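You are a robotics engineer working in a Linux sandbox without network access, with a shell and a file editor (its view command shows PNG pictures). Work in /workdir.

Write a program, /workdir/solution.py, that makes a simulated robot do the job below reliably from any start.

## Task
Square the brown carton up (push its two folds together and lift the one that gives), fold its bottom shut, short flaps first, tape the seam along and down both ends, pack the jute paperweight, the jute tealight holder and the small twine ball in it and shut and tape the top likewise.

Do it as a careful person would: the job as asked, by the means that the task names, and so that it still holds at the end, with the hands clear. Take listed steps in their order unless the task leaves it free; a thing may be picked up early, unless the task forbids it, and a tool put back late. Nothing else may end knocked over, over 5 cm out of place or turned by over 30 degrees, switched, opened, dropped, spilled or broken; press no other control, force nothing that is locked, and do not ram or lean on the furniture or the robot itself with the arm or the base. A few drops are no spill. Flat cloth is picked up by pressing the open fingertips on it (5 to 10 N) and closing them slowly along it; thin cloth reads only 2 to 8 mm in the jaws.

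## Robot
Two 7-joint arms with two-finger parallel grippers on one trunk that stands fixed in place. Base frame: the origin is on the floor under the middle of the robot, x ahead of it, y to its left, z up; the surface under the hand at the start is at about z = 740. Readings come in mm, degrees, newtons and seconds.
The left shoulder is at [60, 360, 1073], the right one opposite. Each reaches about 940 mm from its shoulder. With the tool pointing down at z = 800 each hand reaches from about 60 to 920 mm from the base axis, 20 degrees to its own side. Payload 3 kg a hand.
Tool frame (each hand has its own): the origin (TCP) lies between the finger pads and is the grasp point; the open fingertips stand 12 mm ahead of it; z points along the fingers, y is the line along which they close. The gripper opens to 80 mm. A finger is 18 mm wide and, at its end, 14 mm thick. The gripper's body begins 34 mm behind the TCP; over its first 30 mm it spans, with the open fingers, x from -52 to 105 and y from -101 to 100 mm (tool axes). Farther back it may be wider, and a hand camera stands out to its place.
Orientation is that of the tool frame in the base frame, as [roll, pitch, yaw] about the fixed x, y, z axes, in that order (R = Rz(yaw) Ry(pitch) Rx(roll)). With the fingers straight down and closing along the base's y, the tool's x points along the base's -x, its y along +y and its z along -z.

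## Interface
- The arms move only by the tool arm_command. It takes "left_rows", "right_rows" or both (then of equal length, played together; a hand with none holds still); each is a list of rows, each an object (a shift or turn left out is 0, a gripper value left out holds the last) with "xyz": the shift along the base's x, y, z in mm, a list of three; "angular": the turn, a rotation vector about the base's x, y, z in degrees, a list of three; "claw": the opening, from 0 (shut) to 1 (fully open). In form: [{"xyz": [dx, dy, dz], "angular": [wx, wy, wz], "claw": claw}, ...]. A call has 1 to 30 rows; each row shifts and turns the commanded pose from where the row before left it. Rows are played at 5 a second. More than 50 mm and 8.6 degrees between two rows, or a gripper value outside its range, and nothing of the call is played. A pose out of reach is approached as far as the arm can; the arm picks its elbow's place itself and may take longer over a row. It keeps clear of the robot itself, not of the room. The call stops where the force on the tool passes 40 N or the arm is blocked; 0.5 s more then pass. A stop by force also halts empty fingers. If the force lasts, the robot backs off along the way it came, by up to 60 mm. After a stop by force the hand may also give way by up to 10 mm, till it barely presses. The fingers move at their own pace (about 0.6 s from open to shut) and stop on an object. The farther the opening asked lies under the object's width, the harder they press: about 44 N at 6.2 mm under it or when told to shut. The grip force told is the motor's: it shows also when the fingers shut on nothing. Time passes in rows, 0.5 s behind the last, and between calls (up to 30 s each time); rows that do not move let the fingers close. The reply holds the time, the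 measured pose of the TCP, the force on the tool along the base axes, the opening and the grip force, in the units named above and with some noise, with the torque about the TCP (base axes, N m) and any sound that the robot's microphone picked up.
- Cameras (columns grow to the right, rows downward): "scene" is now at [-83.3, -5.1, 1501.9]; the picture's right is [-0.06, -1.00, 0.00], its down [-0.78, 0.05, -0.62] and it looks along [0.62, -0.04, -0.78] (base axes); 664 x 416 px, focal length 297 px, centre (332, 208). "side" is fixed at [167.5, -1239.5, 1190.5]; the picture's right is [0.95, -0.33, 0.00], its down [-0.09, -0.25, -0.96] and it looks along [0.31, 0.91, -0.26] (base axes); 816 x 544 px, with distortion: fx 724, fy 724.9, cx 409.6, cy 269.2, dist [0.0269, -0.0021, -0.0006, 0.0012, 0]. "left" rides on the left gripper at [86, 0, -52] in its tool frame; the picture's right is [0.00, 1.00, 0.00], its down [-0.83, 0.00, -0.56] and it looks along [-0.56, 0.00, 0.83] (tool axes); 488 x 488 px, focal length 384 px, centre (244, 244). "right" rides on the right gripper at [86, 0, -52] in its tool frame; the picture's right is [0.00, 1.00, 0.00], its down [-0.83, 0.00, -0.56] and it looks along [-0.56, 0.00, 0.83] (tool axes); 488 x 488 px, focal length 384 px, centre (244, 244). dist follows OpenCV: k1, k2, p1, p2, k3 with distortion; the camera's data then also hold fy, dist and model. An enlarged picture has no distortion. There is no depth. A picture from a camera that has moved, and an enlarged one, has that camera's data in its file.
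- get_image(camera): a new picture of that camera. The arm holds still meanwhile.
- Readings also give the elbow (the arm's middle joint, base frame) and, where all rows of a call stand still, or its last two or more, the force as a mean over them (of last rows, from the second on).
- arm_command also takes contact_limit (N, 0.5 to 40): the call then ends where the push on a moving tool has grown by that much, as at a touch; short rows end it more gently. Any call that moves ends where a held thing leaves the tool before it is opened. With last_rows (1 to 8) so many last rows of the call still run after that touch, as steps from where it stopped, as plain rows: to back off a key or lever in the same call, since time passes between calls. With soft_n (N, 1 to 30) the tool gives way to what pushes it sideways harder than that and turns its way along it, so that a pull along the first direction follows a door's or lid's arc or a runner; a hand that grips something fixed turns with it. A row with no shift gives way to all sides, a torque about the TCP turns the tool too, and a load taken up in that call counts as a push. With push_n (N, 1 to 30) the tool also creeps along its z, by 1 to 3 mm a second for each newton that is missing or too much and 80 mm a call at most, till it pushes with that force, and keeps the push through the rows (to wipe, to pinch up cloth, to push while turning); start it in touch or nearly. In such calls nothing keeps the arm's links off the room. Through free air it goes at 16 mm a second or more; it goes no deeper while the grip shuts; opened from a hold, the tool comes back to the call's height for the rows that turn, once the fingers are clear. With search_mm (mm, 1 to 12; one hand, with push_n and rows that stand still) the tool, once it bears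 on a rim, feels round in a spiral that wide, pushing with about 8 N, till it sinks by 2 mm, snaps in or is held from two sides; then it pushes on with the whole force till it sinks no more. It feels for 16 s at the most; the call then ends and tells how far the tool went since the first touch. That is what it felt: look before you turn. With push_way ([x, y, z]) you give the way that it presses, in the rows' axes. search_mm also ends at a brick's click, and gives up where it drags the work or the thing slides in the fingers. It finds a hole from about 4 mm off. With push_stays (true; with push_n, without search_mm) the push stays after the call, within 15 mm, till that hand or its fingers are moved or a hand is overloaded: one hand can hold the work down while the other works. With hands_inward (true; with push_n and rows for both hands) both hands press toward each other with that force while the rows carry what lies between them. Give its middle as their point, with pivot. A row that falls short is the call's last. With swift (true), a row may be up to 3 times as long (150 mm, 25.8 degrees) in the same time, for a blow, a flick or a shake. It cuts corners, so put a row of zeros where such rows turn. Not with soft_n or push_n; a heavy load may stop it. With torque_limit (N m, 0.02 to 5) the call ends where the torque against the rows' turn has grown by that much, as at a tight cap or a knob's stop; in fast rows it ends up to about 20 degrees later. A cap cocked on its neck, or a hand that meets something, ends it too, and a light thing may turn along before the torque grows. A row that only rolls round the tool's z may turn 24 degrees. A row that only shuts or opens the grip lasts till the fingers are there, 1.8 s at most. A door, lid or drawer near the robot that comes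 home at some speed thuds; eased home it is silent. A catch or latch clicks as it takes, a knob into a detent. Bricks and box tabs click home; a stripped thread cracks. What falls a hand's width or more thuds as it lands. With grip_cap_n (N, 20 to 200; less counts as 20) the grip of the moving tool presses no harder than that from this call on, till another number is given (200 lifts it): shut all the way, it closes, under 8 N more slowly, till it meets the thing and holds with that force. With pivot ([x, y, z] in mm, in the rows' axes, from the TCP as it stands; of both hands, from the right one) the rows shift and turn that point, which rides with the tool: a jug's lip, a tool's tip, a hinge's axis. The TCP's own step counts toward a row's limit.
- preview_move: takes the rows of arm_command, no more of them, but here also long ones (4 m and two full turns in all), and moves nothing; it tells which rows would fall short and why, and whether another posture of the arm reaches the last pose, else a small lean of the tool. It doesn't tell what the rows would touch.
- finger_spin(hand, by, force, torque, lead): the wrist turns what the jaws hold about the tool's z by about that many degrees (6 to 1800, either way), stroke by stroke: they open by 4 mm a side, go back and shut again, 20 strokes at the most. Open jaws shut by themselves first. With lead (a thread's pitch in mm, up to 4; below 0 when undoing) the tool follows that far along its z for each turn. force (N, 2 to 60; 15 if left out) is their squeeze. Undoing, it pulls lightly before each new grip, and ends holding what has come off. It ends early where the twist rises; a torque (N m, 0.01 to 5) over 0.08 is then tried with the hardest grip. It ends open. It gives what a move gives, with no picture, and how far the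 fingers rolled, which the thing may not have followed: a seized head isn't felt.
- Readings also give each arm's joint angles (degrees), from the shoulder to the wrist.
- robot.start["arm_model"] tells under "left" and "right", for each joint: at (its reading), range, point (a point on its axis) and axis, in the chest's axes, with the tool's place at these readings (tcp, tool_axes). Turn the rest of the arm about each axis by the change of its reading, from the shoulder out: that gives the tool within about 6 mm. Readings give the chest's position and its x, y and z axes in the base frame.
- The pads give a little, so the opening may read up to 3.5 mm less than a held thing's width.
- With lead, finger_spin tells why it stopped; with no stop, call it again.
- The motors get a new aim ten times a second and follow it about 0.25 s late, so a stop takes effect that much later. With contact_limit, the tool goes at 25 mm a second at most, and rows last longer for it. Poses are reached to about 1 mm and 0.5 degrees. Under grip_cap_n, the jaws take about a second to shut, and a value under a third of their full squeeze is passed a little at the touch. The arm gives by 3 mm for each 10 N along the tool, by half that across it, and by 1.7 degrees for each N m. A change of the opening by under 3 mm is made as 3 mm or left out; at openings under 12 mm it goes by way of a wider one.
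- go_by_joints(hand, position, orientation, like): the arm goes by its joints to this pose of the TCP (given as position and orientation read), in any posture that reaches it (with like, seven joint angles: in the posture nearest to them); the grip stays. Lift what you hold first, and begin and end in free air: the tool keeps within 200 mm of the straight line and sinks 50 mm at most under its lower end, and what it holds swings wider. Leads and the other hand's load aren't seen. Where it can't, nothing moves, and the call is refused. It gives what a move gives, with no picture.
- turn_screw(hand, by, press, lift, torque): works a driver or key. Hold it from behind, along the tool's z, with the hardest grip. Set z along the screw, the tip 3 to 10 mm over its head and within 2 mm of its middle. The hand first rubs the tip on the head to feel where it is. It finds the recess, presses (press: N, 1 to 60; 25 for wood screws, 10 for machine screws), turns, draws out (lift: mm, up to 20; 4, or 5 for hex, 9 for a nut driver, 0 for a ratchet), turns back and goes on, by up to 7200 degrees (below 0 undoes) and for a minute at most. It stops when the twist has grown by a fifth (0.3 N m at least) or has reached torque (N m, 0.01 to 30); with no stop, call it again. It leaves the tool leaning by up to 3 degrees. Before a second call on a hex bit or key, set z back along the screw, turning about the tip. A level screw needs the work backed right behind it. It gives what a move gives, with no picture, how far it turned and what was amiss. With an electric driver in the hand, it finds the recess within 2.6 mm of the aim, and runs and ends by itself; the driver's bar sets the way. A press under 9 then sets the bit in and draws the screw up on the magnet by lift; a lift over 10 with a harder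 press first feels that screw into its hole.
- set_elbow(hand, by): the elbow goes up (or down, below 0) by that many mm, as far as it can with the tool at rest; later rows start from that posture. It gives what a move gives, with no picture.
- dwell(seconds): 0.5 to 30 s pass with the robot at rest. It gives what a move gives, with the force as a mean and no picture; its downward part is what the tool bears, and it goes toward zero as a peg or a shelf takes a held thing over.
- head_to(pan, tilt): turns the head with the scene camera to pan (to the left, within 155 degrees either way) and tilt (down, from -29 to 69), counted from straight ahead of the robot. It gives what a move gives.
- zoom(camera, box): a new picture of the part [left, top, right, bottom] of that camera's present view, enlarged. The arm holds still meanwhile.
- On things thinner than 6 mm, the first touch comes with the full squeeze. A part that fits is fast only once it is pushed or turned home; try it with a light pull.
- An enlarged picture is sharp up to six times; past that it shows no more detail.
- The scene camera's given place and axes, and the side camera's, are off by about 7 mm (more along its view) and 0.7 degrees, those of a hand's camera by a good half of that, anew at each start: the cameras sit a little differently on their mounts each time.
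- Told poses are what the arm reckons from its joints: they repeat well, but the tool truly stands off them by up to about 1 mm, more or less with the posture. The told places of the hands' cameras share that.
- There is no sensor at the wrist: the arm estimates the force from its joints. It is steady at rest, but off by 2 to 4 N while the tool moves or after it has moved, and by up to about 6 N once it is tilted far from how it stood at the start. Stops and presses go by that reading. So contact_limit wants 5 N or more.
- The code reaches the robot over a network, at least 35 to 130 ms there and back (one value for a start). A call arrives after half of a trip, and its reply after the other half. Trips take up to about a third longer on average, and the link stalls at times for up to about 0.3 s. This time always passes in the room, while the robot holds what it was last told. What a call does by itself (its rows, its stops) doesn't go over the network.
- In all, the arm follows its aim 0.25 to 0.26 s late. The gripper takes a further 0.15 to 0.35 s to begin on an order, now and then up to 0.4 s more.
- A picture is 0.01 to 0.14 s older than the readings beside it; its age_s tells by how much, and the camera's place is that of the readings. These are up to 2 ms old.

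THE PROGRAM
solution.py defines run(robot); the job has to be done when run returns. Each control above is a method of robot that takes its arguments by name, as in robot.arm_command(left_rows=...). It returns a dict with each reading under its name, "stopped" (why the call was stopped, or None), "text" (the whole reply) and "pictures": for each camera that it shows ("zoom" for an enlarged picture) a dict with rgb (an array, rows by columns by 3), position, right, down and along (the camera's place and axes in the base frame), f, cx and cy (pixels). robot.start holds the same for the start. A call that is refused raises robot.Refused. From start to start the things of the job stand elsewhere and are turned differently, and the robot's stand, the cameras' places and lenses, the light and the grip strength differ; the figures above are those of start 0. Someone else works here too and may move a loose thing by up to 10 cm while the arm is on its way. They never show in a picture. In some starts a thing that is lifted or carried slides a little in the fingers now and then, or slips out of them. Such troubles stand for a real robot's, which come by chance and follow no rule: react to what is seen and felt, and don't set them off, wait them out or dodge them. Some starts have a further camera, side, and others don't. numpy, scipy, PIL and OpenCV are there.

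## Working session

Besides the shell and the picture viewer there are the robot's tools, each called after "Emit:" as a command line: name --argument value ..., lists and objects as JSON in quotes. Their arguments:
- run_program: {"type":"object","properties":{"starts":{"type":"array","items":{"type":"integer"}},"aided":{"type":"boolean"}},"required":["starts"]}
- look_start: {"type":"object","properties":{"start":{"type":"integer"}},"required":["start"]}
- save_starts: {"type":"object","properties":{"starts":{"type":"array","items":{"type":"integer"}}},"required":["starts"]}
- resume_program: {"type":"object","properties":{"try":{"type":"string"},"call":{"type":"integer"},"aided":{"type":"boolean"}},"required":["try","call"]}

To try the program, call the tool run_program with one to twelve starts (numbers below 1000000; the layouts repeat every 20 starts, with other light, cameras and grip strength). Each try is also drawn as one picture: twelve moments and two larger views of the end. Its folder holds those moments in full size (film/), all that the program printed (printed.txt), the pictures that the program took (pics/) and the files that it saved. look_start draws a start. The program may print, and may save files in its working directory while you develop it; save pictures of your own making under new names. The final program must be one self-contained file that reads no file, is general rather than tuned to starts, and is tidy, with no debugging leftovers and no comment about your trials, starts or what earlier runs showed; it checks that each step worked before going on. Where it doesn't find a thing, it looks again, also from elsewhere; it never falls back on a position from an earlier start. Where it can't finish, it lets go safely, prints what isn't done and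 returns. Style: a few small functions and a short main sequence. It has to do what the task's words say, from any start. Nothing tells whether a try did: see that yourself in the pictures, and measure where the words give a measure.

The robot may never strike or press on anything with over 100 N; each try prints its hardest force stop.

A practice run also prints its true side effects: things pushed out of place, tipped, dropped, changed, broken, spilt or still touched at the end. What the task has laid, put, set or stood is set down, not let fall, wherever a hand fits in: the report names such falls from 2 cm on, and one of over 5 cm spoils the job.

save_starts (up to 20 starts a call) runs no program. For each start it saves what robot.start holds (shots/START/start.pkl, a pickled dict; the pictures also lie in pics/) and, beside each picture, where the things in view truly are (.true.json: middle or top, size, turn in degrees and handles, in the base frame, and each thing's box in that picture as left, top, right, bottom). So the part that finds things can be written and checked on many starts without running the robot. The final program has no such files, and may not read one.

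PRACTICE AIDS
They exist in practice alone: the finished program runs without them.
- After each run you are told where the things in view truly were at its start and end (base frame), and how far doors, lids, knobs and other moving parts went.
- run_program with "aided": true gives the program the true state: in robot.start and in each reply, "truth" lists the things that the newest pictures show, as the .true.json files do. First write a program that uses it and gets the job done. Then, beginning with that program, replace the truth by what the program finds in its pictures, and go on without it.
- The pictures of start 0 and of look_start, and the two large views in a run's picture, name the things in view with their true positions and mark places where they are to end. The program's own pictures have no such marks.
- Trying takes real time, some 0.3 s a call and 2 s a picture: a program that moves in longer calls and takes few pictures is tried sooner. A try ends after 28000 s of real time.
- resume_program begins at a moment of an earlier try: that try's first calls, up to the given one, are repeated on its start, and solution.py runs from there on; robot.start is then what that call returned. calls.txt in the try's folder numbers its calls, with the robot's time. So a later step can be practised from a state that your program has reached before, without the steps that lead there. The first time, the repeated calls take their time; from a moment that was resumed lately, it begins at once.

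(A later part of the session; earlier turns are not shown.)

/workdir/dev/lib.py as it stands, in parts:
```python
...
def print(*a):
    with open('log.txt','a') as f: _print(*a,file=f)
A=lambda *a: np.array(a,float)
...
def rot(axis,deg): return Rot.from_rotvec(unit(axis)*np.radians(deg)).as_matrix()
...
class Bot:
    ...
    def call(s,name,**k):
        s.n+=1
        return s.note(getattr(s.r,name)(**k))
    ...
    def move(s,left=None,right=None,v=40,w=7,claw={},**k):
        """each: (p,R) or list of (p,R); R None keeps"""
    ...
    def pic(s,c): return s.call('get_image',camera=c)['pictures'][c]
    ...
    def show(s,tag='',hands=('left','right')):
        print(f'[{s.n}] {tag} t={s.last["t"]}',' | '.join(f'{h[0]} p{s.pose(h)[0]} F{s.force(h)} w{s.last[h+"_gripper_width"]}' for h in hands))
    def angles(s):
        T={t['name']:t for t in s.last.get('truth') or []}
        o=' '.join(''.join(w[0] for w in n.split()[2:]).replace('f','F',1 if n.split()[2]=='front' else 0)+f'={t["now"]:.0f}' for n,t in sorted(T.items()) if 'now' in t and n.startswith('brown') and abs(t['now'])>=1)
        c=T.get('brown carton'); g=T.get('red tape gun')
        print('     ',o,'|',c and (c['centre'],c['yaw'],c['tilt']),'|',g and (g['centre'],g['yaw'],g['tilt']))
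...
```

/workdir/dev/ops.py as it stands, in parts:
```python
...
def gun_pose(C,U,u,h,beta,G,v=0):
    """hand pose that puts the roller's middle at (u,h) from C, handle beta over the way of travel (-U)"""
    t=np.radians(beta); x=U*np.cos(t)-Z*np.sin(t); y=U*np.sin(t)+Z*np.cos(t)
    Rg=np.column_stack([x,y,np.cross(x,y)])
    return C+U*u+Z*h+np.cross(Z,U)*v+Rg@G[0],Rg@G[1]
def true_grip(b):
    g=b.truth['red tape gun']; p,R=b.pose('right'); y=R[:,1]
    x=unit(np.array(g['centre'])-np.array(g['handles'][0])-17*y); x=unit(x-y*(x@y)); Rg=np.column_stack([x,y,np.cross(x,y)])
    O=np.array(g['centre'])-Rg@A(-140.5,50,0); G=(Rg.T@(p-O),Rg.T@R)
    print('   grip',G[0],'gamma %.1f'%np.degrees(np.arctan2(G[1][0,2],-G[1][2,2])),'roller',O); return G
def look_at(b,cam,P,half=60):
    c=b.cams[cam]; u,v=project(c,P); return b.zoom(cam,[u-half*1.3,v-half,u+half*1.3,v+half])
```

View /workdir/view/a.png

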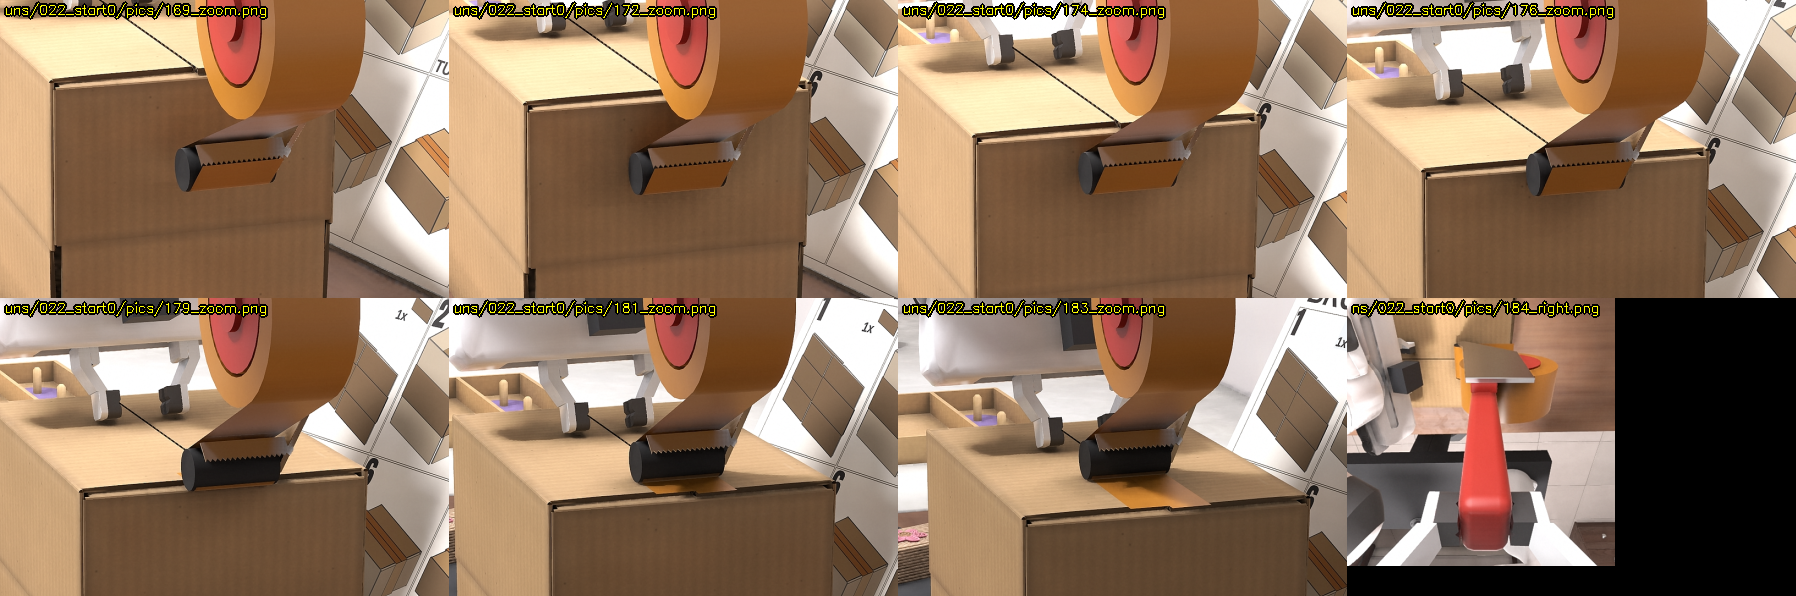

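```bash
cd /workdir; ls; ls dev tools
```

```text
__pycache__
dev
pics
runs
shots
solution.py
start0
tools
view
dev:
e1.py
e10.py
e11.py
e12.py
e13.py
e14.py
e15.py
e2.py
e3.py
e4.py
e5.py
e6.py
e7.py
e8.py
e9.py
kin.py
lib.py
mk.sh
ops.py

tools:
geo.py
last.sh
lay.py
lg.sh
off.py
sheet.py
```

```bash
cd /workdir; cat dev/lib.py; cat dev/ops.py; cat dev/mk.sh; cat tools/lg.sh tools/last.sh
```

```text
import numpy as np, json, cv2
from scipy.spatial.transform import Rotation as Rot, Slerp
np.set_printoptions(precision=1, suppress=True, linewidth=200)
_print=print
def print(*a):
    with open('log.txt','a') as f: _print(*a,file=f)
A=lambda *a: np.array(a,float)
X,Y,Z=np.eye(3)
def unit(v):
    v=np.asarray(v,float); return v/np.linalg.norm(v)
def rot(axis,deg): return Rot.from_rotvec(unit(axis)*np.radians(deg)).as_matrix()
def frame(z,x):
    z=unit(z); x=np.asarray(x,float); x=unit(x-z*(x@z)); return np.column_stack([x,np.cross(z,x),z])
DOWN=frame(-Z,-X)
class Bot:
    def __init__(s,robot):
        s.r=robot; s.last=dict(robot.start); s.truth={}; s.n=0; s.cams={}
        if 'left_position' not in s.last: s.last.update(robot.dwell(seconds=0.5))
        s.cmd={h:s.pose(h) for h in ('left','right')}
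        s.note(robot.start)
    def note(s,r):
        s.last={**s.last,**r}
        s.cams.update({k:v for k,v in (r.get('pictures') or {}).items() if k!='zoom'})
        for t in r.get('truth') or []: s.truth[t['name']]=t
        return r
    def call(s,name,**k):
        s.n+=1
        return s.note(getattr(s.r,name)(**k))
    def pose(s,h):
        return np.array(s.last[h+'_position'],float), Rot.from_euler('xyz',s.last[h+'_orientation'],degrees=True).as_matrix()
    def force(s,h): return np.array(s.last[h+'_force'])
    def play(s,paths,claw={},**k):
        """paths: hand -> list of (p,R[,claw]) absolute, one a row"""
        n=max(len(v) for v in paths.values())
        for i0 in range(0,n,30):
            args={}
            for h,path in paths.items():
                p0,R0=s.cmd[h]; rows=[]
                for i in range(i0,min(n,i0+30)):
                    w=path[min(i,len(path)-1)]; p,R=w[0],w[1]
                    row={'xyz':[float(v) for v in p-p0],'angular':[float(v) for v in Rot.from_matrix(R@R0.T).as_rotvec(degrees=True)]}
                    if len(w)>2 and w[2] is not None: row['claw']=float(w[2])
                    elif h in claw: row['claw']=float(claw[h])
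                    rows.append(row); p0,R0=p,R
                args[h+'_rows']=rows; s.cmd[h]=(p0,R0)
            r=s.call('arm_command',**args,**k)
            for h in paths:
                if r['stopped'] or 'push_n' in k or 'soft_n' in k or np.linalg.norm(s.pose(h)[0]-s.cmd[h][0])>15: s.cmd[h]=s.pose(h)
            if r['stopped']:
                print('   STOP',s.n,r['stopped'][:110]); return r
        return r
    def move(s,left=None,right=None,v=40,w=7,claw={},**k):
        """each: (p,R) or list of (p,R); R None keeps"""
        goals={h:(g if isinstance(g,list) else [g]) for h,g in (('left',left),('right',right)) if g is not None}
        cur={h:s.cmd[h] for h in goals}; paths={h:[] for h in goals}
        for j in range(max(len(g) for g in goals.values())):
            seg={}; n=1
            for h,g in goals.items():
                p,R=g[min(j,len(g)-1)]; p=cur[h][0] if p is None else np.asarray(p,float); R=cur[h][1] if R is None else R
                rv=Rot.from_matrix(R@cur[h][1].T).as_rotvec()
                seg[h]=(p,R,rv); n=max(n,int(np.ceil(np.linalg.norm(p-cur[h][0])/v-1e-6)),int(np.ceil(np.degrees(np.linalg.norm(rv))/w-1e-6)))
            for h,(p,R,rv) in seg.items():
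                p0,R0=cur[h]
                paths[h]+=[(p0+(p-p0)*i/n,Rot.from_rotvec(rv*i/n).as_matrix()@R0) for i in range(1,n+1)]
                cur[h]=(p,R)
        r=s.play(paths,claw,**k)
        if not r['stopped']:
            for h in goals:
                e=np.linalg.norm(s.pose(h)[0]-cur[h][0]); a=np.degrees(Rot.from_matrix(s.pose(h)[1]@cur[h][1].T).magnitude())
                if e>6 or a>3: print('   SHORT',s.n,h,round(e,1),round(a,1),s.last[h+'_joint angles'])
        return r
    def go(s,h,p,R=None,**k): return s.move(**{h:(p,R)},**k)
    def rel(s,h,d,**k): return s.move(**{h:(s.cmd[h][0]+np.asarray(d,float),None)},**k)
    def grip(s,h,c,n=1,**k): return s.call('arm_command',**{h+'_rows':[{'claw':float(c)}]*n},**k)
    def joints(s,h,p,R,like=None):
        k={} if like is None else {'like':[float(v) for v in like]}
        r=s.call('go_by_joints',hand=h,position=[float(v) for v in p],orientation=[float(v) for v in Rot.from_matrix(R).as_euler('xyz',degrees=True)],**k)
        s.cmd[h]=s.pose(h); return r
    def pic(s,c): return s.call('get_image',camera=c)['pictures'][c]
    def zoom(s,c,box): return s.call('zoom',camera=c,box=[int(v) for v in box])['pictures']['zoom']
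    def show(s,tag='',hands=('left','right')):
        print(f'[{s.n}] {tag} t={s.last["t"]}',' | '.join(f'{h[0]} p{s.pose(h)[0]} F{s.force(h)} w{s.last[h+"_gripper_width"]}' for h in hands))
    def angles(s):
        T={t['name']:t for t in s.last.get('truth') or []}
        o=' '.join(''.join(w[0] for w in n.split()[2:]).replace('f','F',1 if n.split()[2]=='front' else 0)+f'={t["now"]:.0f}' for n,t in sorted(T.items()) if 'now' in t and n.startswith('brown') and abs(t['now'])>=1)
        c=T.get('brown carton'); g=T.get('red tape gun')
        print('     ',o,'|',c and (c['centre'],c['yaw'],c['tilt']),'|',g and (g['centre'],g['yaw'],g['tilt']))
def project(cam,P):
    d=np.asarray(P,float)-cam['position']; z=d@cam['along']
    return np.stack([cam['cx']+cam['f']*(d@cam['right'])/z,cam['cy']+cam['f']*(d@cam['down'])/z],-1)
def cam_pose(eye,target,up):
    """tool pose that puts the hand camera at eye, looking at target"""
    al=unit(np.asarray(target,float)-eye); up=np.asarray(up,float); dn=-unit(up-al*(up@al)); ri=np.cross(dn,al)
    C=np.column_stack([A(0,1,0),A(-.8274,0,-.5616),A(-.5616,0,.8274)])
    R=np.column_stack([ri,dn,al])@C.T
    R=Rot.from_matrix(R).as_matrix()
    return np.asarray(eye,float)-R@A(86,0,-52),R
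TABLE=740
def wallhand(U,sg,c,roll,tau):
    """fingertips' end on a wall at c; roll 0: camera up, 90: camera to the robot, 180: camera down; tau>0 leans the hand to its camera's side"""
    t=np.radians(tau); z=sg*U*np.cos(t)-Z*np.sin(t); x=Z*np.cos(t)+sg*U*np.sin(t)
    R=rot(U,roll)@frame(z,x); return c-sg*U*9*abs(np.sin(t))-R@A(0,0,12),R
def pair(U,c,half,roll,tau):
    return dict(left=wallhand(U,1,c-U*half,roll,tau),right=wallhand(U,-1,c+U*half,roll,tau))
def tips(b): return [b.pose(h)[0]+b.pose(h)[1]@A(0,0,12) for h in ('left','right')]
def seq(*ps): return {h:[p[h] for p in ps] for h in ('left','right')}
def still(b,n,**k):
    r=b.call('arm_command',left_rows=[{}]*n,right_rows=[{}]*n,**k)
    for h in b.cmd: b.cmd[h]=b.pose(h)
    return r
def flap_finger(C,U,sg,phi,r,a,lean=15,half=118.5,v=3):
    """closed fingertips on a short flap (sg -1 left, +1 right), folded by phi; hand tilted outward by a"""
    V=np.cross(Z,U); I=-sg*U; f=np.radians(phi); t=np.radians(a)
    d=I*np.sin(f)+Z*np.cos(f); m=-I*np.cos(f)+Z*np.sin(f)
    yt=I*np.cos(t)+Z*np.sin(t); zt=I*np.sin(t)-Z*np.cos(t)
    l=np.radians(lean); R=frame(zt*np.cos(l)-V*np.sin(l),-V)
    tip=C-I*half+d*r+m*(1.5+14*abs(yt@m)+9*abs(R[:,0]@m))+V*v
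    return tip-R[:,2]*12,R
def long_finger(C,U,sg,phi,r,u=30,a=25,gap=0):
    """hand sg (-1 left: near flap, +1 right: far flap), jaws across the seam, camera outward; C at the long hinges' height"""
    V=np.cross(Z,U); I=-sg*V; f=np.radians(phi); t=np.radians(a)
    d=I*np.sin(f)+Z*np.cos(f); m=-I*np.cos(f)+Z*np.sin(f)
    R=frame(-sg*U*np.sin(t)-Z*np.cos(t),sg*U)
    tip=C-I*86+d*r+m*(1.5+14*abs(I@m))+Z*9*np.sin(t)+sg*U*u+I*gap/2
    return tip-R[:,2]*12,R
def long_pinch(C,U,sg,phi,a=65,back=0,r=66,u=104):
    """hand sg (-1 left: near flap, +1 right: far flap) on the flap's outer corner, camera outward"""
    V=np.cross(Z,U); I=-sg*V; f=np.radians(phi); t=np.radians(a)
    d=I*np.sin(f)+Z*np.cos(f)
    R=frame(-sg*U*np.sin(t)-d*np.cos(t),sg*d-U)
    return C-I*86+d*r+sg*U*u-R[:,2]*back,R
def lerp(P,Q,n):
    rv=Rot.from_matrix(Q[1]@P[1].T).as_rotvec()
    return [(P[0]+(Q[0]-P[0])*s,Rot.from_rotvec(rv*s).as_matrix()@P[1]) for s in np.linspace(0,1,n+1)[1:]]

def straddle(C,U,h,gap,u=-35,a=20):
    t=np.radians(a); R=frame(U*np.sin(t)-Z*np.cos(t),-U)
    return C+U*u+Z*(h+9*np.sin(t))-R[:,2]*12,R,gap/80
def gun_grip(gamma,cam=1,xg=-184,zg=3):
    """TCP and tool axes in the gun's frame (origin: middle of the roller)"""
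    g=np.radians(gamma); return A(xg,33,zg),frame(A(np.sin(g),0,-np.cos(g)),cam*X)
def gun_pose(C,U,u,h,beta,G,v=0):
    """hand pose that puts the roller's middle at (u,h) from C, handle beta over the way of travel (-U)"""
    t=np.radians(beta); x=U*np.cos(t)-Z*np.sin(t); y=U*np.sin(t)+Z*np.cos(t)
    Rg=np.column_stack([x,y,np.cross(x,y)])
    return C+U*u+Z*h+np.cross(Z,U)*v+Rg@G[0],Rg@G[1]
def true_grip(b):
    g=b.truth['red tape gun']; p,R=b.pose('right'); y=R[:,1]
    x=unit(np.array(g['centre'])-np.array(g['handles'][0])-17*y); x=unit(x-y*(x@y)); Rg=np.column_stack([x,y,np.cross(x,y)])
    O=np.array(g['centre'])-Rg@A(-140.5,50,0); G=(Rg.T@(p-O),Rg.T@R)
    print('   grip',G[0],'gamma %.1f'%np.degrees(np.arctan2(G[1][0,2],-G[1][2,2])),'roller',O); return G
def look_at(b,cam,P,half=60):
    c=b.cams[cam]; u,v=project(c,P); return b.zoom(cam,[u-half*1.3,v-half,u+half*1.3,v+half])
#!/bin/bash
cd /workdir; cat dev/lib.py dev/kin.py dev/ops.py "$@" > solution.py; python3 -m py_compile solution.py
#!/bin/bash
d=${1:-$(/workdir/tools/last.sh)}
sed -e 's/ | (\[4[0-9.]*, -5.*//' -e 's/ | None$//' -e 's/ w[0-9.]* |/ |/' -e "s/ [A-Za-z]*f=-\?[12]\b//g" -e "s/ bw=[0-9]*//" -e "s/ rw=[0-9]*//" -e 's/  */ /g' -e 's/\.0,/,/g' $d/log.txt | cut -c1-170
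#!/bin/bash
ls -d /workdir/runs/* | tail -${1:-1} | head -1
```

```bash
cd /workdir; cat dev/e15.py; echo ------; cat dev/e14.py; echo -----; cat runs/022*/calls.txt | tail -45 | cut -c1-150; tools/lg.sh | tail -40
```

```text
def run(robot):
    b=Bot(robot)
    U=rot(Z,-91)@X; V=np.cross(Z,U); C=A(540,-191,927)
    b.go('right',A(560,-560,1150),rot(Y,-15)@DOWN); b.call('dwell',seconds=1); true_grip(b)
    b.grip('right',0,n=2,grip_cap_n=200); b.go('right',A(540,-500,1210),DOWN); G=true_grip(b)
    p=b.cmd['right'][0]
    b.move(right=[(p,rot(Z,a)@DOWN) for a in (60,120,180)]); print(b.last['right_joint angles']); G=true_grip(b)
    b.pic('side')
    def to(u,h,beta,v=8,look=False):
        b.move(right=gun_pose(C,U,u,h,beta,G),v=v); b.show((u,h,beta)); 
        g=true_grip(b); print('   T',b.last['right_wrist_torque']); b.angles()
        if look: look_at(b,'side',C+U*u+Z*h)
    to(170,-40,92,30,True); to(128,-40,92,5,True); to(128,-20,92,5,True); to(128,0,92,5,True)
    to(128,9,92,4); to(120,11,92,4,True); to(90,11,90,8,True); to(45,11,90,8,True); b.pic('right')
------
def run(robot):
    b=Bot(robot)
    def gun():
        g=[t for t in b.last['truth'] if 'gun' in t['name']]
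        print('    gun',g and {k:v for k,v in g[0].items() if k in('centre','yaw','tilt','handles')},'T',b.last['right_wrist_torque'],b.last['right_gripper_force'])
    O=A(623.5,-617,769); p=O+A(-280,33,0)
    b.move(right=[(p+Z*100,DOWN)],claw={'right':.6}); b.go('right',p,v=20); b.call('dwell',seconds=.5); b.show('',['right']); gun()
    b.grip('right',0); b.show('',['right']); gun()
    piv=O+A(12,33,-29); 
    for a in (5,15,30):
        b.go('right',piv+rot(Y,a)@(p-piv),v=15); b.call('dwell',seconds=.5); b.show(a,['right']); gun()
    b.pic('side')
    b.grip('right',0,n=3,grip_cap_n=20); b.show('cap',['right']); gun()
    for a in (45,60,75,85):
        b.go('right',piv+rot(Y,a)@(p-piv),v=15); b.call('dwell',seconds=.5); b.show(a,['right']); gun()
    b.rel('right',Z*30); b.call('dwell',seconds=2); b.show('air',['right']); gun()
    b.pic('side'); b.pic('right')
-----
103 250.5 s arm_command
104 251.6 s dwell
105 253.2 s arm_command
106 254.2 s arm_command
107 255.3 s dwell
108 256.9 s arm_command
109 258.0 s dwell
110 259.8 s arm_command
111 260.8 s dwell
112 260.9 s get_image
113 262.1 s arm_command
114 263.9 s arm_command
115 264.9 s dwell
116 266.7 s arm_command
117 267.8 s dwell
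118 269.5 s arm_command
119 270.6 s dwell
120 271.9 s arm_command
121 273.0 s dwell
122 273.8 s arm_command
123 276.4 s dwell
124 276.4 s get_image
125 276.5 s get_image
126 277.7 s arm_command
127 279.2 s dwell
128 280.7 s arm_command
129 281.9 s arm_command
130 288.0 s arm_command
131 288.1 s get_image
132 289.5 s arm_command
133 289.6 s zoom
134 291.9 s arm_command
135 292.0 s zoom
136 293.4 s arm_command
137 293.6 s zoom
138 294.9 s arm_command
139 295.0 s zoom
140 296.2 s arm_command
141 297.4 s arm_command
142 297.4 s zoom
143 299.7 s arm_command
144 299.8 s zoom
145 301.6 s arm_command
146 301.6 s zoom
147 301.7 s get_image
 grip [-288. 33. 0.6] gamma 87.4 roller [ 648.7 -592.7 876.3]
 grip [-288.3 33.2 1.7] gamma 87.0 roller [ 557.2 -533. 922.8]
[-7.1, -11, -8.2, 110.2, -1.9, 81.1, -194.9]
 grip [-288.5 32.5 0.4] gamma 87.3 roller [ 525.5 -468.5 922.5]
[7] (170, -40, 92) t=289.5 l p[ 538.3 -150.9 943.2] F[ 0. -1.1 6.2] | r p[ 536.4 -403.7 1173.7] F[-0.1 -1.5 -3.4] w22.0
 grip [-288.7 33. 1.1] gamma 87.4 roller [ 535.3 -361.6 886.1]
 T [0.2, -0.08, -0.14]
 bbf=90 Fbf=90 lbf=90 lw=88 rbf=90 | ([452, -186, 876.0], -91, 90) | ([536, -416, 1025.0], 104, 90)
[9] (128, -40, 92) t=291.9 l p[ 538.3 -150.9 943.2] F[-0.4 -0.1 6.8] | r p[ 537.4 -362.1 1174.9] F[-1. -4.3 -3.4] w22.0
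 grip [-288.3 32.8 1.1] gamma 87.4 roller [ 536.4 -326.8 886.9]
 T [-0.41, 0.01, -0.29]
 bbf=90 Fbf=90 lbf=90 lw=88 rbf=90 | ([452, -186, 876.0], -91, 90) | ([537, -378, 1027.0], 134, 90)
[11] (128, -20, 92) t=293.4 l p[ 538.3 -150.9 943.2] F[-0.4 -0.3 6.7] | r p[ 537.6 -362. 1194.4] F[-0.3 -2.8 -4.9] w22.0
 grip [-287.7 31.2 0.9] gamma 87.4 roller [ 536.4 -327.3 907.1]
 T [-0.65, 0.04, -0.36]
 bbf=90 Fbf=90 lbf=90 lw=88 rbf=90 | ([452, -186, 876.0], -91, 90) | ([537, -379, 1047.0], 132, 90)
[13] (128, 0, 92) t=294.9 l p[ 538.3 -150.9 943.2] F[-0.4 -0.1 6.8] | r p[ 537. -362.1 1214.2] F[-0.7 -1.8 -5.8] w22.0
 grip [-288.5 32.3 0.5] gamma 87.4 roller [ 535.4 -326.3 926.1]
 T [-0.55, 0.03, -0.2]
 bbf=90 Fbf=90 lbf=90 lw=88 rbf=90 | ([452, -186, 876.0], -91, 90) | ([536, -378, 1066.0], 133, 90)
[15] (128, 9, 92) t=296.2 l p[ 538.3 -150.9 943.2] F[-0.2 -0.3 6.6] | r p[ 536.9 -361.2 1223.1] F[-0.7 -0.6 -4.7] w22.0
 grip [-288.1 31.8 -0. ] gamma 88.0 roller [ 537.9 -320.9 936. ]
 T [-0.05, -0.12, -0.2]
 bbf=90 Fbf=90 lbf=90 lw=88 rbf=90 | ([452, -186, 876.0], -91, 90) | ([537, -375, 1075.0], 105, 90)
[16] (120, 11, 92) t=297.4 l p[ 538.4 -150.9 942.8] F[ 0.1 -0.7 6.2] | r p[ 537.6 -353.9 1226.7] F[ 0. -3.4 -3. ] w22.0
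 grip [-288. 31.8 0.9] gamma 87.3 roller [ 536.5 -318. 939.2]
 T [-0.62, -0.12, -0.2]
 bbf=90 Fbf=90 lbf=90 lw=88 rbf=90 | ([452, -186, 876.0], -91, 90) | ([537, -370, 1079.0], 119, 90)
[18] (90, 11, 90) t=299.7 l p[ 538.4 -151. 942.8] F[0. 0.9 6.1] | r p[ 537.8 -312.7 1229.7] F[ 0.4 -2. 3.1] w22.0
 grip [-288.1 32.2 1.6] gamma 87.1 roller [ 538. -279.5 941.7]
 T [0.23, -0.07, -0.2]
 bbf=90 Fbf=90 lbf=90 lw=88 rbf=90 | ([454, -186, 876.0], -91, 90) | ([538, -330, 1082.0], -91, 90)
[20] (45, 11, 90) t=301.6 l p[ 538.6 -151. 942.7] F[0.3 0.2 6.4] | r p[ 538. -267.7 1229.5] F[ 0.1 -2.7 4.3] w22.0
 grip [-287.9 32.2 0.8] gamma 87.7 roller [ 540.4 -234.5 941.7]
 T [0.06, -0.02, -0.13]
 bbf=90 Fbf=90 lbf=90 lw=88 rbf=90 | ([454, -186, 876.0], -91, 90) | ([539, -285, 1082.0], -102, 90)
```

View /workdir/start0/pics/000_scene.png

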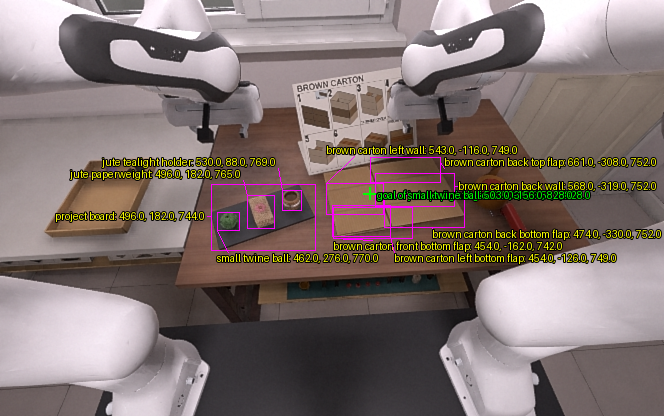

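```bash
cd /workdir; ls runs/022*/pics runs/022*/; ls view; cat tools/sheet.py; cat tools/off.py; cat dev/kin.py
```

```text
runs/022_start0/:
calls.txt
film
film.png
log.txt
pics
printed.txt
solution.py

runs/022_start0/pics:
161_right.json
161_right.png
167_side.json
167_side.png
169_zoom.json
169_zoom.png
172_zoom.json
172_zoom.png
174_zoom.json
174_zoom.png
176_zoom.json
176_zoom.png
179_zoom.json
179_zoom.png
181_zoom.json
181_zoom.png
183_zoom.json
183_zoom.png
184_right.json
184_right.png
a.png
b.png
import sys, cv2, numpy as np
def sheet(paths, out, cols=2, scale=1.0, labels=None):
    ims=[]
    for i,p in enumerate(paths):
        im=cv2.imread(p) if isinstance(p,str) else p.copy()
        im=cv2.resize(im,None,fx=scale,fy=scale,interpolation=cv2.INTER_AREA if scale<1 else cv2.INTER_CUBIC)
        lab = labels[i] if labels else (p[-32:] if isinstance(p,str) else str(i))
        cv2.putText(im,lab,(4,14),0,0.45,(0,0,0),3); cv2.putText(im,lab,(4,14),0,0.45,(0,255,255),1)
        ims.append(im)
    h=max(i.shape[0] for i in ims); w=max(i.shape[1] for i in ims)
    rows=(len(ims)+cols-1)//cols
    S=np.zeros((rows*h,cols*w,3),np.uint8)
    for k,im in enumerate(ims):
        r,c=divmod(k,cols); S[r*h:r*h+im.shape[0],c*w:c*w+im.shape[1]]=im
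    cv2.imwrite(out,S)
if __name__=='__main__':
    sheet(sys.argv[4:],sys.argv[1],int(sys.argv[2]),float(sys.argv[3]))
import pickle,sys
exec(open('/workdir/dev/lib.py').read()); exec(open('/workdir/dev/kin.py').read())
print=_print
S0=pickle.load(open('/workdir/shots/0/start.pkl','rb'))
ARM={h:Arm(S0,h) for h in ('left','right')}
def report(h,p,R,tag='',n=14,top=3):
    a=ARM[h]; sols=a.best(np.asarray(p,float),R,n)
    print(tag,h,np.asarray(p),'z',R[:,2],'x',R[:,0])
    for q in sols[:top]:
        _,_,P,_=a.fk(q); print('    m=%.0f'%a.margin(q).min(),np.round(q).astype(int),'elbow',np.round(P[3]).astype(int),'wrist',np.round(P[5]).astype(int))
def track(h,path,q,null=1.0):
    a=ARM[h]; ms=[]; qs=[]
    for p,R in path:
        q,e=a.ik(p,R,q,iters=15,null=null); ms.append(a.margin(q).min() if e<2 else -e); qs.append(q)
    return np.array(ms),np.array(qs)
class Arm:
    def __init__(s,start,h):
        m=start['arm_model'][h]; s.h=h
        s.at=np.array(m['at']); s.lim=np.array(m['range'])
        c=np.array(start['chest position'])
        s.pt=np.array(m['point'])+c; s.ax=np.array([unit(a) for a in m['axis']])
        s.tcp=np.array(m['tcp'])+c; s.R0=Rot.from_matrix(np.array(m['tool_axes']).T).as_matrix()
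        s.K=[np.array([[0,-a[2],a[1]],[a[2],0,-a[0]],[-a[1],a[0],0]]) for a in s.ax]
    def fk(s,q):
        R=np.eye(3); t=np.zeros(3); P=[];W=[]
        for i,a in enumerate(np.radians(q-s.at)):
            P.append(R@s.pt[i]+t); W.append(R@s.ax[i]); K=s.K[i]
            Ri=np.eye(3)+np.sin(a)*K+(1-np.cos(a))*K@K
            t=t+R@(s.pt[i]-Ri@s.pt[i]); R=R@Ri
        return R@s.tcp+t,R@s.R0,np.array(P),np.array(W)
    def margin(s,q): return np.minimum(q-s.lim[:,0],s.lim[:,1]-q)
    def ik(s,p,R,q,iters=60,null=1.0):
        q=np.array(q,float)
        for it in range(iters):
            p0,R0,P,W=s.fk(q)
            e=np.r_[(p-p0)/300,Rot.from_matrix(R@R0.T).as_rotvec()]
            J=np.vstack([np.cross(W,p0-P).T/300,W.T])
            Ji=J.T@np.linalg.inv(J@J.T+1e-3*np.eye(6))
            g=np.exp(-(q-s.lim[:,0])/20)-np.exp(-(s.lim[:,1]-q)/20)
            dq=Ji@e+(null*0.3*(np.eye(7)-Ji@J)@g if it<iters-5 else 0)
            dq*=min(1,0.3/max(np.abs(dq).max(),1e-9))
            q=np.clip(q+np.degrees(dq),s.lim[:,0],s.lim[:,1])
            if np.abs(dq).max()<1e-4: break
        p0,R0,P,W=s.fk(q)
        return q,np.linalg.norm(p-p0)+5*np.degrees(Rot.from_matrix(R@R0.T).magnitude())
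    def best(s,p,R,n=25,seed=0):
        rng=np.random.default_rng(seed); out=[]
        for k in range(n):
            q,e=s.ik(p,R,s.at if k==0 else rng.uniform(s.lim[:,0]*.7,s.lim[:,1]*.7))
            if e<1 and not any(np.abs(q-o).max()<25 for o in out): out.append(q)
        return sorted(out,key=lambda q:-s.margin(q).min())
```

```bash
cd /workdir; python3 tools/sheet.py view/a.png 3 0.7 runs/022*/pics/{169,172,176,179,181,183}_zoom.png; python3 -c "
import cv2; print(cv2.imread('view/a.png').shape)"
```

```text
(758, 1713, 3)
```

View /workdir/view/a.png

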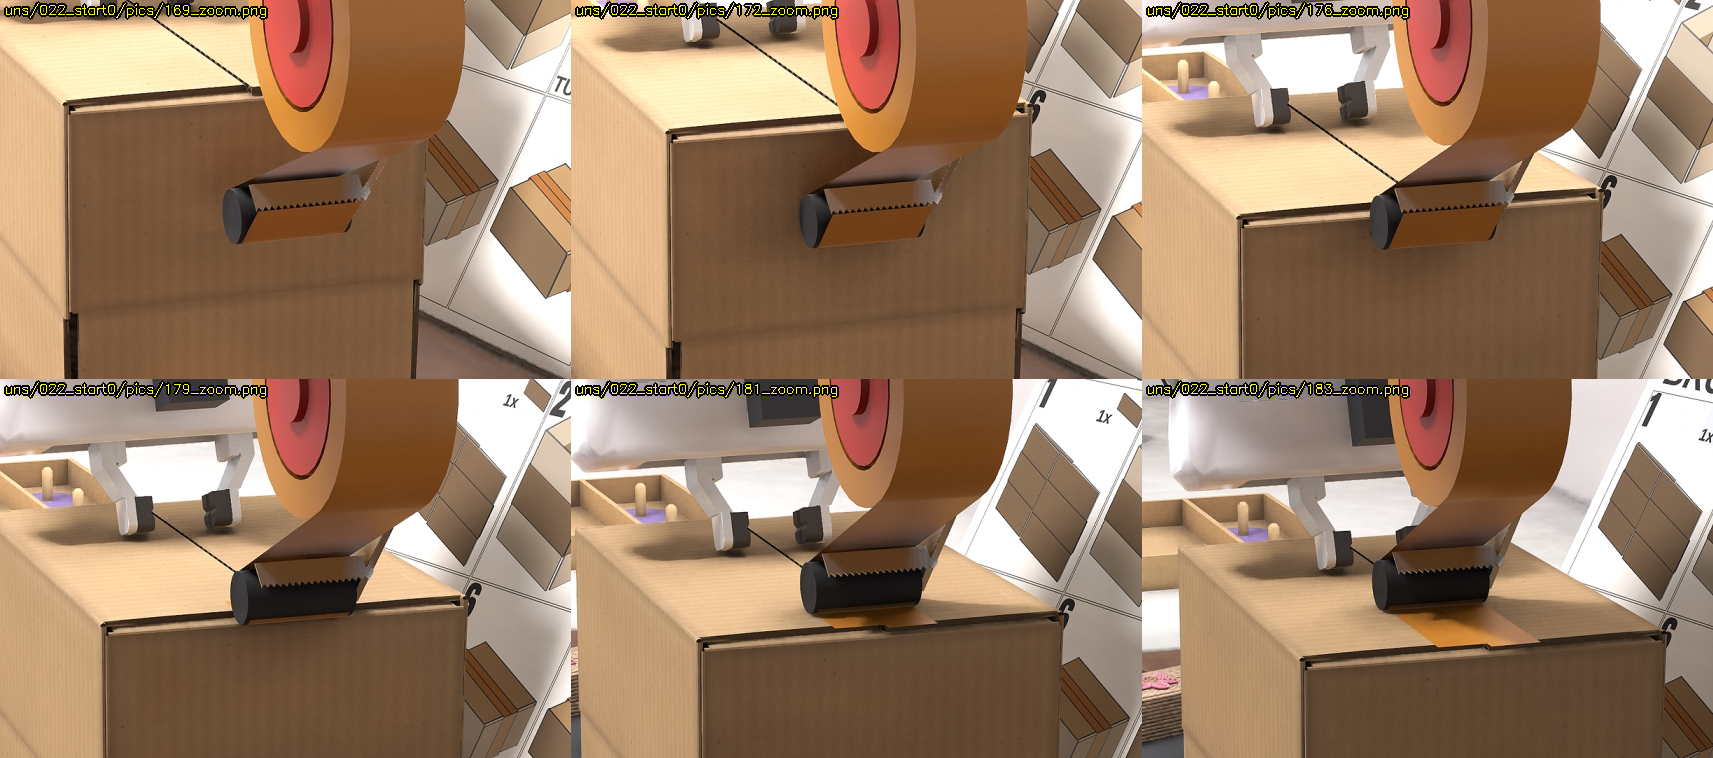

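```bash
cd /workdir
cat > dev/e16.py <<'E'
def run(robot):
    b=Bot(robot)
    U=rot(Z,-91)@X; V=np.cross(Z,U); C=A(540,-191,927)
    b.call('dwell',seconds=.5); b.pic('side'); G=true_grip(b)
    def to(u,h,beta,v=8,look=False):
        b.move(right=gun_pose(C,U,u,h,beta,G),v=v); b.call('dwell',seconds=.5); b.show((u,h,beta)); 
        g=true_grip(b); print('   T',b.last['right_wrist_torque']); b.angles()
        if look: look_at(b,'side',C+U*u+Z*h)
    to(140,-50,92,20); to(126,-50,92,4); to(122,-50,92,4,True); to(122,-40,92,4,True); to(118,-40,92,4); to(118,-30,92,4,True);to(114,-30,92,4); to(114,-15,92,4,True)
E
dev/mk.sh dev/e16.py
```

```text
(no output)
```

Emit:
resume_program --try "022" --call 133 --aided true

```text
refused: try: one of 011_start0, 012_start0, 013_start0, 014_start0, 015_start0, 016_start0, 017_start0, 018_start0, 019_start0, 020_start0, 021_start0, 022_start0
```

```bash
cd /workdir; tools/lg.sh; python3 tools/sheet.py view/a.png 2 0.6 $(tools/last.sh)/pics/*zoom.png
```

```text
 grip [-288. 33. 0.6] gamma 87.4 roller [ 648.7 -592.7 876.3]
 grip [-288.3 33.2 1.7] gamma 87.0 roller [ 557.2 -533. 922.8]
[-7.1, -11, -8.2, 110.2, -1.9, 81.1, -194.9]
 grip [-288.5 32.5 0.4] gamma 87.3 roller [ 525.5 -468.5 922.5]
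[7] (170, -40, 92) t=289.5 l p[ 538.3 -150.9 943.2] F[ 0. -1.1 6.2] | r p[ 536.4 -403.7 1173.7] F[-0.1 -1.5 -3.4] w22.0
 grip [-288.7 33. 1.1] gamma 87.4 roller [ 535.3 -361.6 886.1]
 T [0.2, -0.08, -0.14]
 bbf=90 Fbf=90 lbf=90 lw=88 rbf=90 | ([452, -186, 876.0], -91, 90) | ([536, -416, 1025.0], 104, 90)
[9] (128, -40, 92) t=291.9 l p[ 538.3 -150.9 943.2] F[-0.4 -0.1 6.8] | r p[ 537.4 -362.1 1174.9] F[-1. -4.3 -3.4] w22.0
 grip [-288.3 32.8 1.1] gamma 87.4 roller [ 536.4 -326.8 886.9]
 T [-0.41, 0.01, -0.29]
 bbf=90 Fbf=90 lbf=90 lw=88 rbf=90 | ([452, -186, 876.0], -91, 90) | ([537, -378, 1027.0], 134, 90)
[11] (128, -20, 92) t=293.4 l p[ 538.3 -150.9 943.2] F[-0.4 -0.3 6.7] | r p[ 537.6 -362. 1194.4] F[-0.3 -2.8 -4.9] w22.0
 grip [-287.7 31.2 0.9] gamma 87.4 roller [ 536.4 -327.3 907.1]
 T [-0.65, 0.04, -0.36]
 bbf=90 Fbf=90 lbf=90 lw=88 rbf=90 | ([452, -186, 876.0], -91, 90) | ([537, -379, 1047.0], 132, 90)
[13] (128, 0, 92) t=294.9 l p[ 538.3 -150.9 943.2] F[-0.4 -0.1 6.8] | r p[ 537. -362.1 1214.2] F[-0.7 -1.8 -5.8] w22.0
 grip [-288.5 32.3 0.5] gamma 87.4 roller [ 535.4 -326.3 926.1]
 T [-0.55, 0.03, -0.2]
 bbf=90 Fbf=90 lbf=90 lw=88 rbf=90 | ([452, -186, 876.0], -91, 90) | ([536, -378, 1066.0], 133, 90)
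[15] (128, 9, 92) t=296.2 l p[ 538.3 -150.9 943.2] F[-0.2 -0.3 6.6] | r p[ 536.9 -361.2 1223.1] F[-0.7 -0.6 -4.7] w22.0
 grip [-288.1 31.8 -0. ] gamma 88.0 roller [ 537.9 -320.9 936. ]
 T [-0.05, -0.12, -0.2]
 bbf=90 Fbf=90 lbf=90 lw=88 rbf=90 | ([452, -186, 876.0], -91, 90) | ([537, -375, 1075.0], 105, 90)
[16] (120, 11, 92) t=297.4 l p[ 538.4 -150.9 942.8] F[ 0.1 -0.7 6.2] | r p[ 537.6 -353.9 1226.7] F[ 0. -3.4 -3. ] w22.0
 grip [-288. 31.8 0.9] gamma 87.3 roller [ 536.5 -318. 939.2]
 T [-0.62, -0.12, -0.2]
 bbf=90 Fbf=90 lbf=90 lw=88 rbf=90 | ([452, -186, 876.0], -91, 90) | ([537, -370, 1079.0], 119, 90)
[18] (90, 11, 90) t=299.7 l p[ 538.4 -151. 942.8] F[0. 0.9 6.1] | r p[ 537.8 -312.7 1229.7] F[ 0.4 -2. 3.1] w22.0
 grip [-288.1 32.2 1.6] gamma 87.1 roller [ 538. -279.5 941.7]
 T [0.23, -0.07, -0.2]
 bbf=90 Fbf=90 lbf=90 lw=88 rbf=90 | ([454, -186, 876.0], -91, 90) | ([538, -330, 1082.0], -91, 90)
[20] (45, 11, 90) t=301.6 l p[ 538.6 -151. 942.7] F[0.3 0.2 6.4] | r p[ 538. -267.7 1229.5] F[ 0.1 -2.7 4.3] w22.0
 grip [-287.9 32.2 0.8] gamma 87.7 roller [ 540.4 -234.5 941.7]
 T [0.06, -0.02, -0.13]
 bbf=90 Fbf=90 lbf=90 lw=88 rbf=90 | ([454, -186, 876.0], -91, 90) | ([539, -285, 1082.0], -102, 90)
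```

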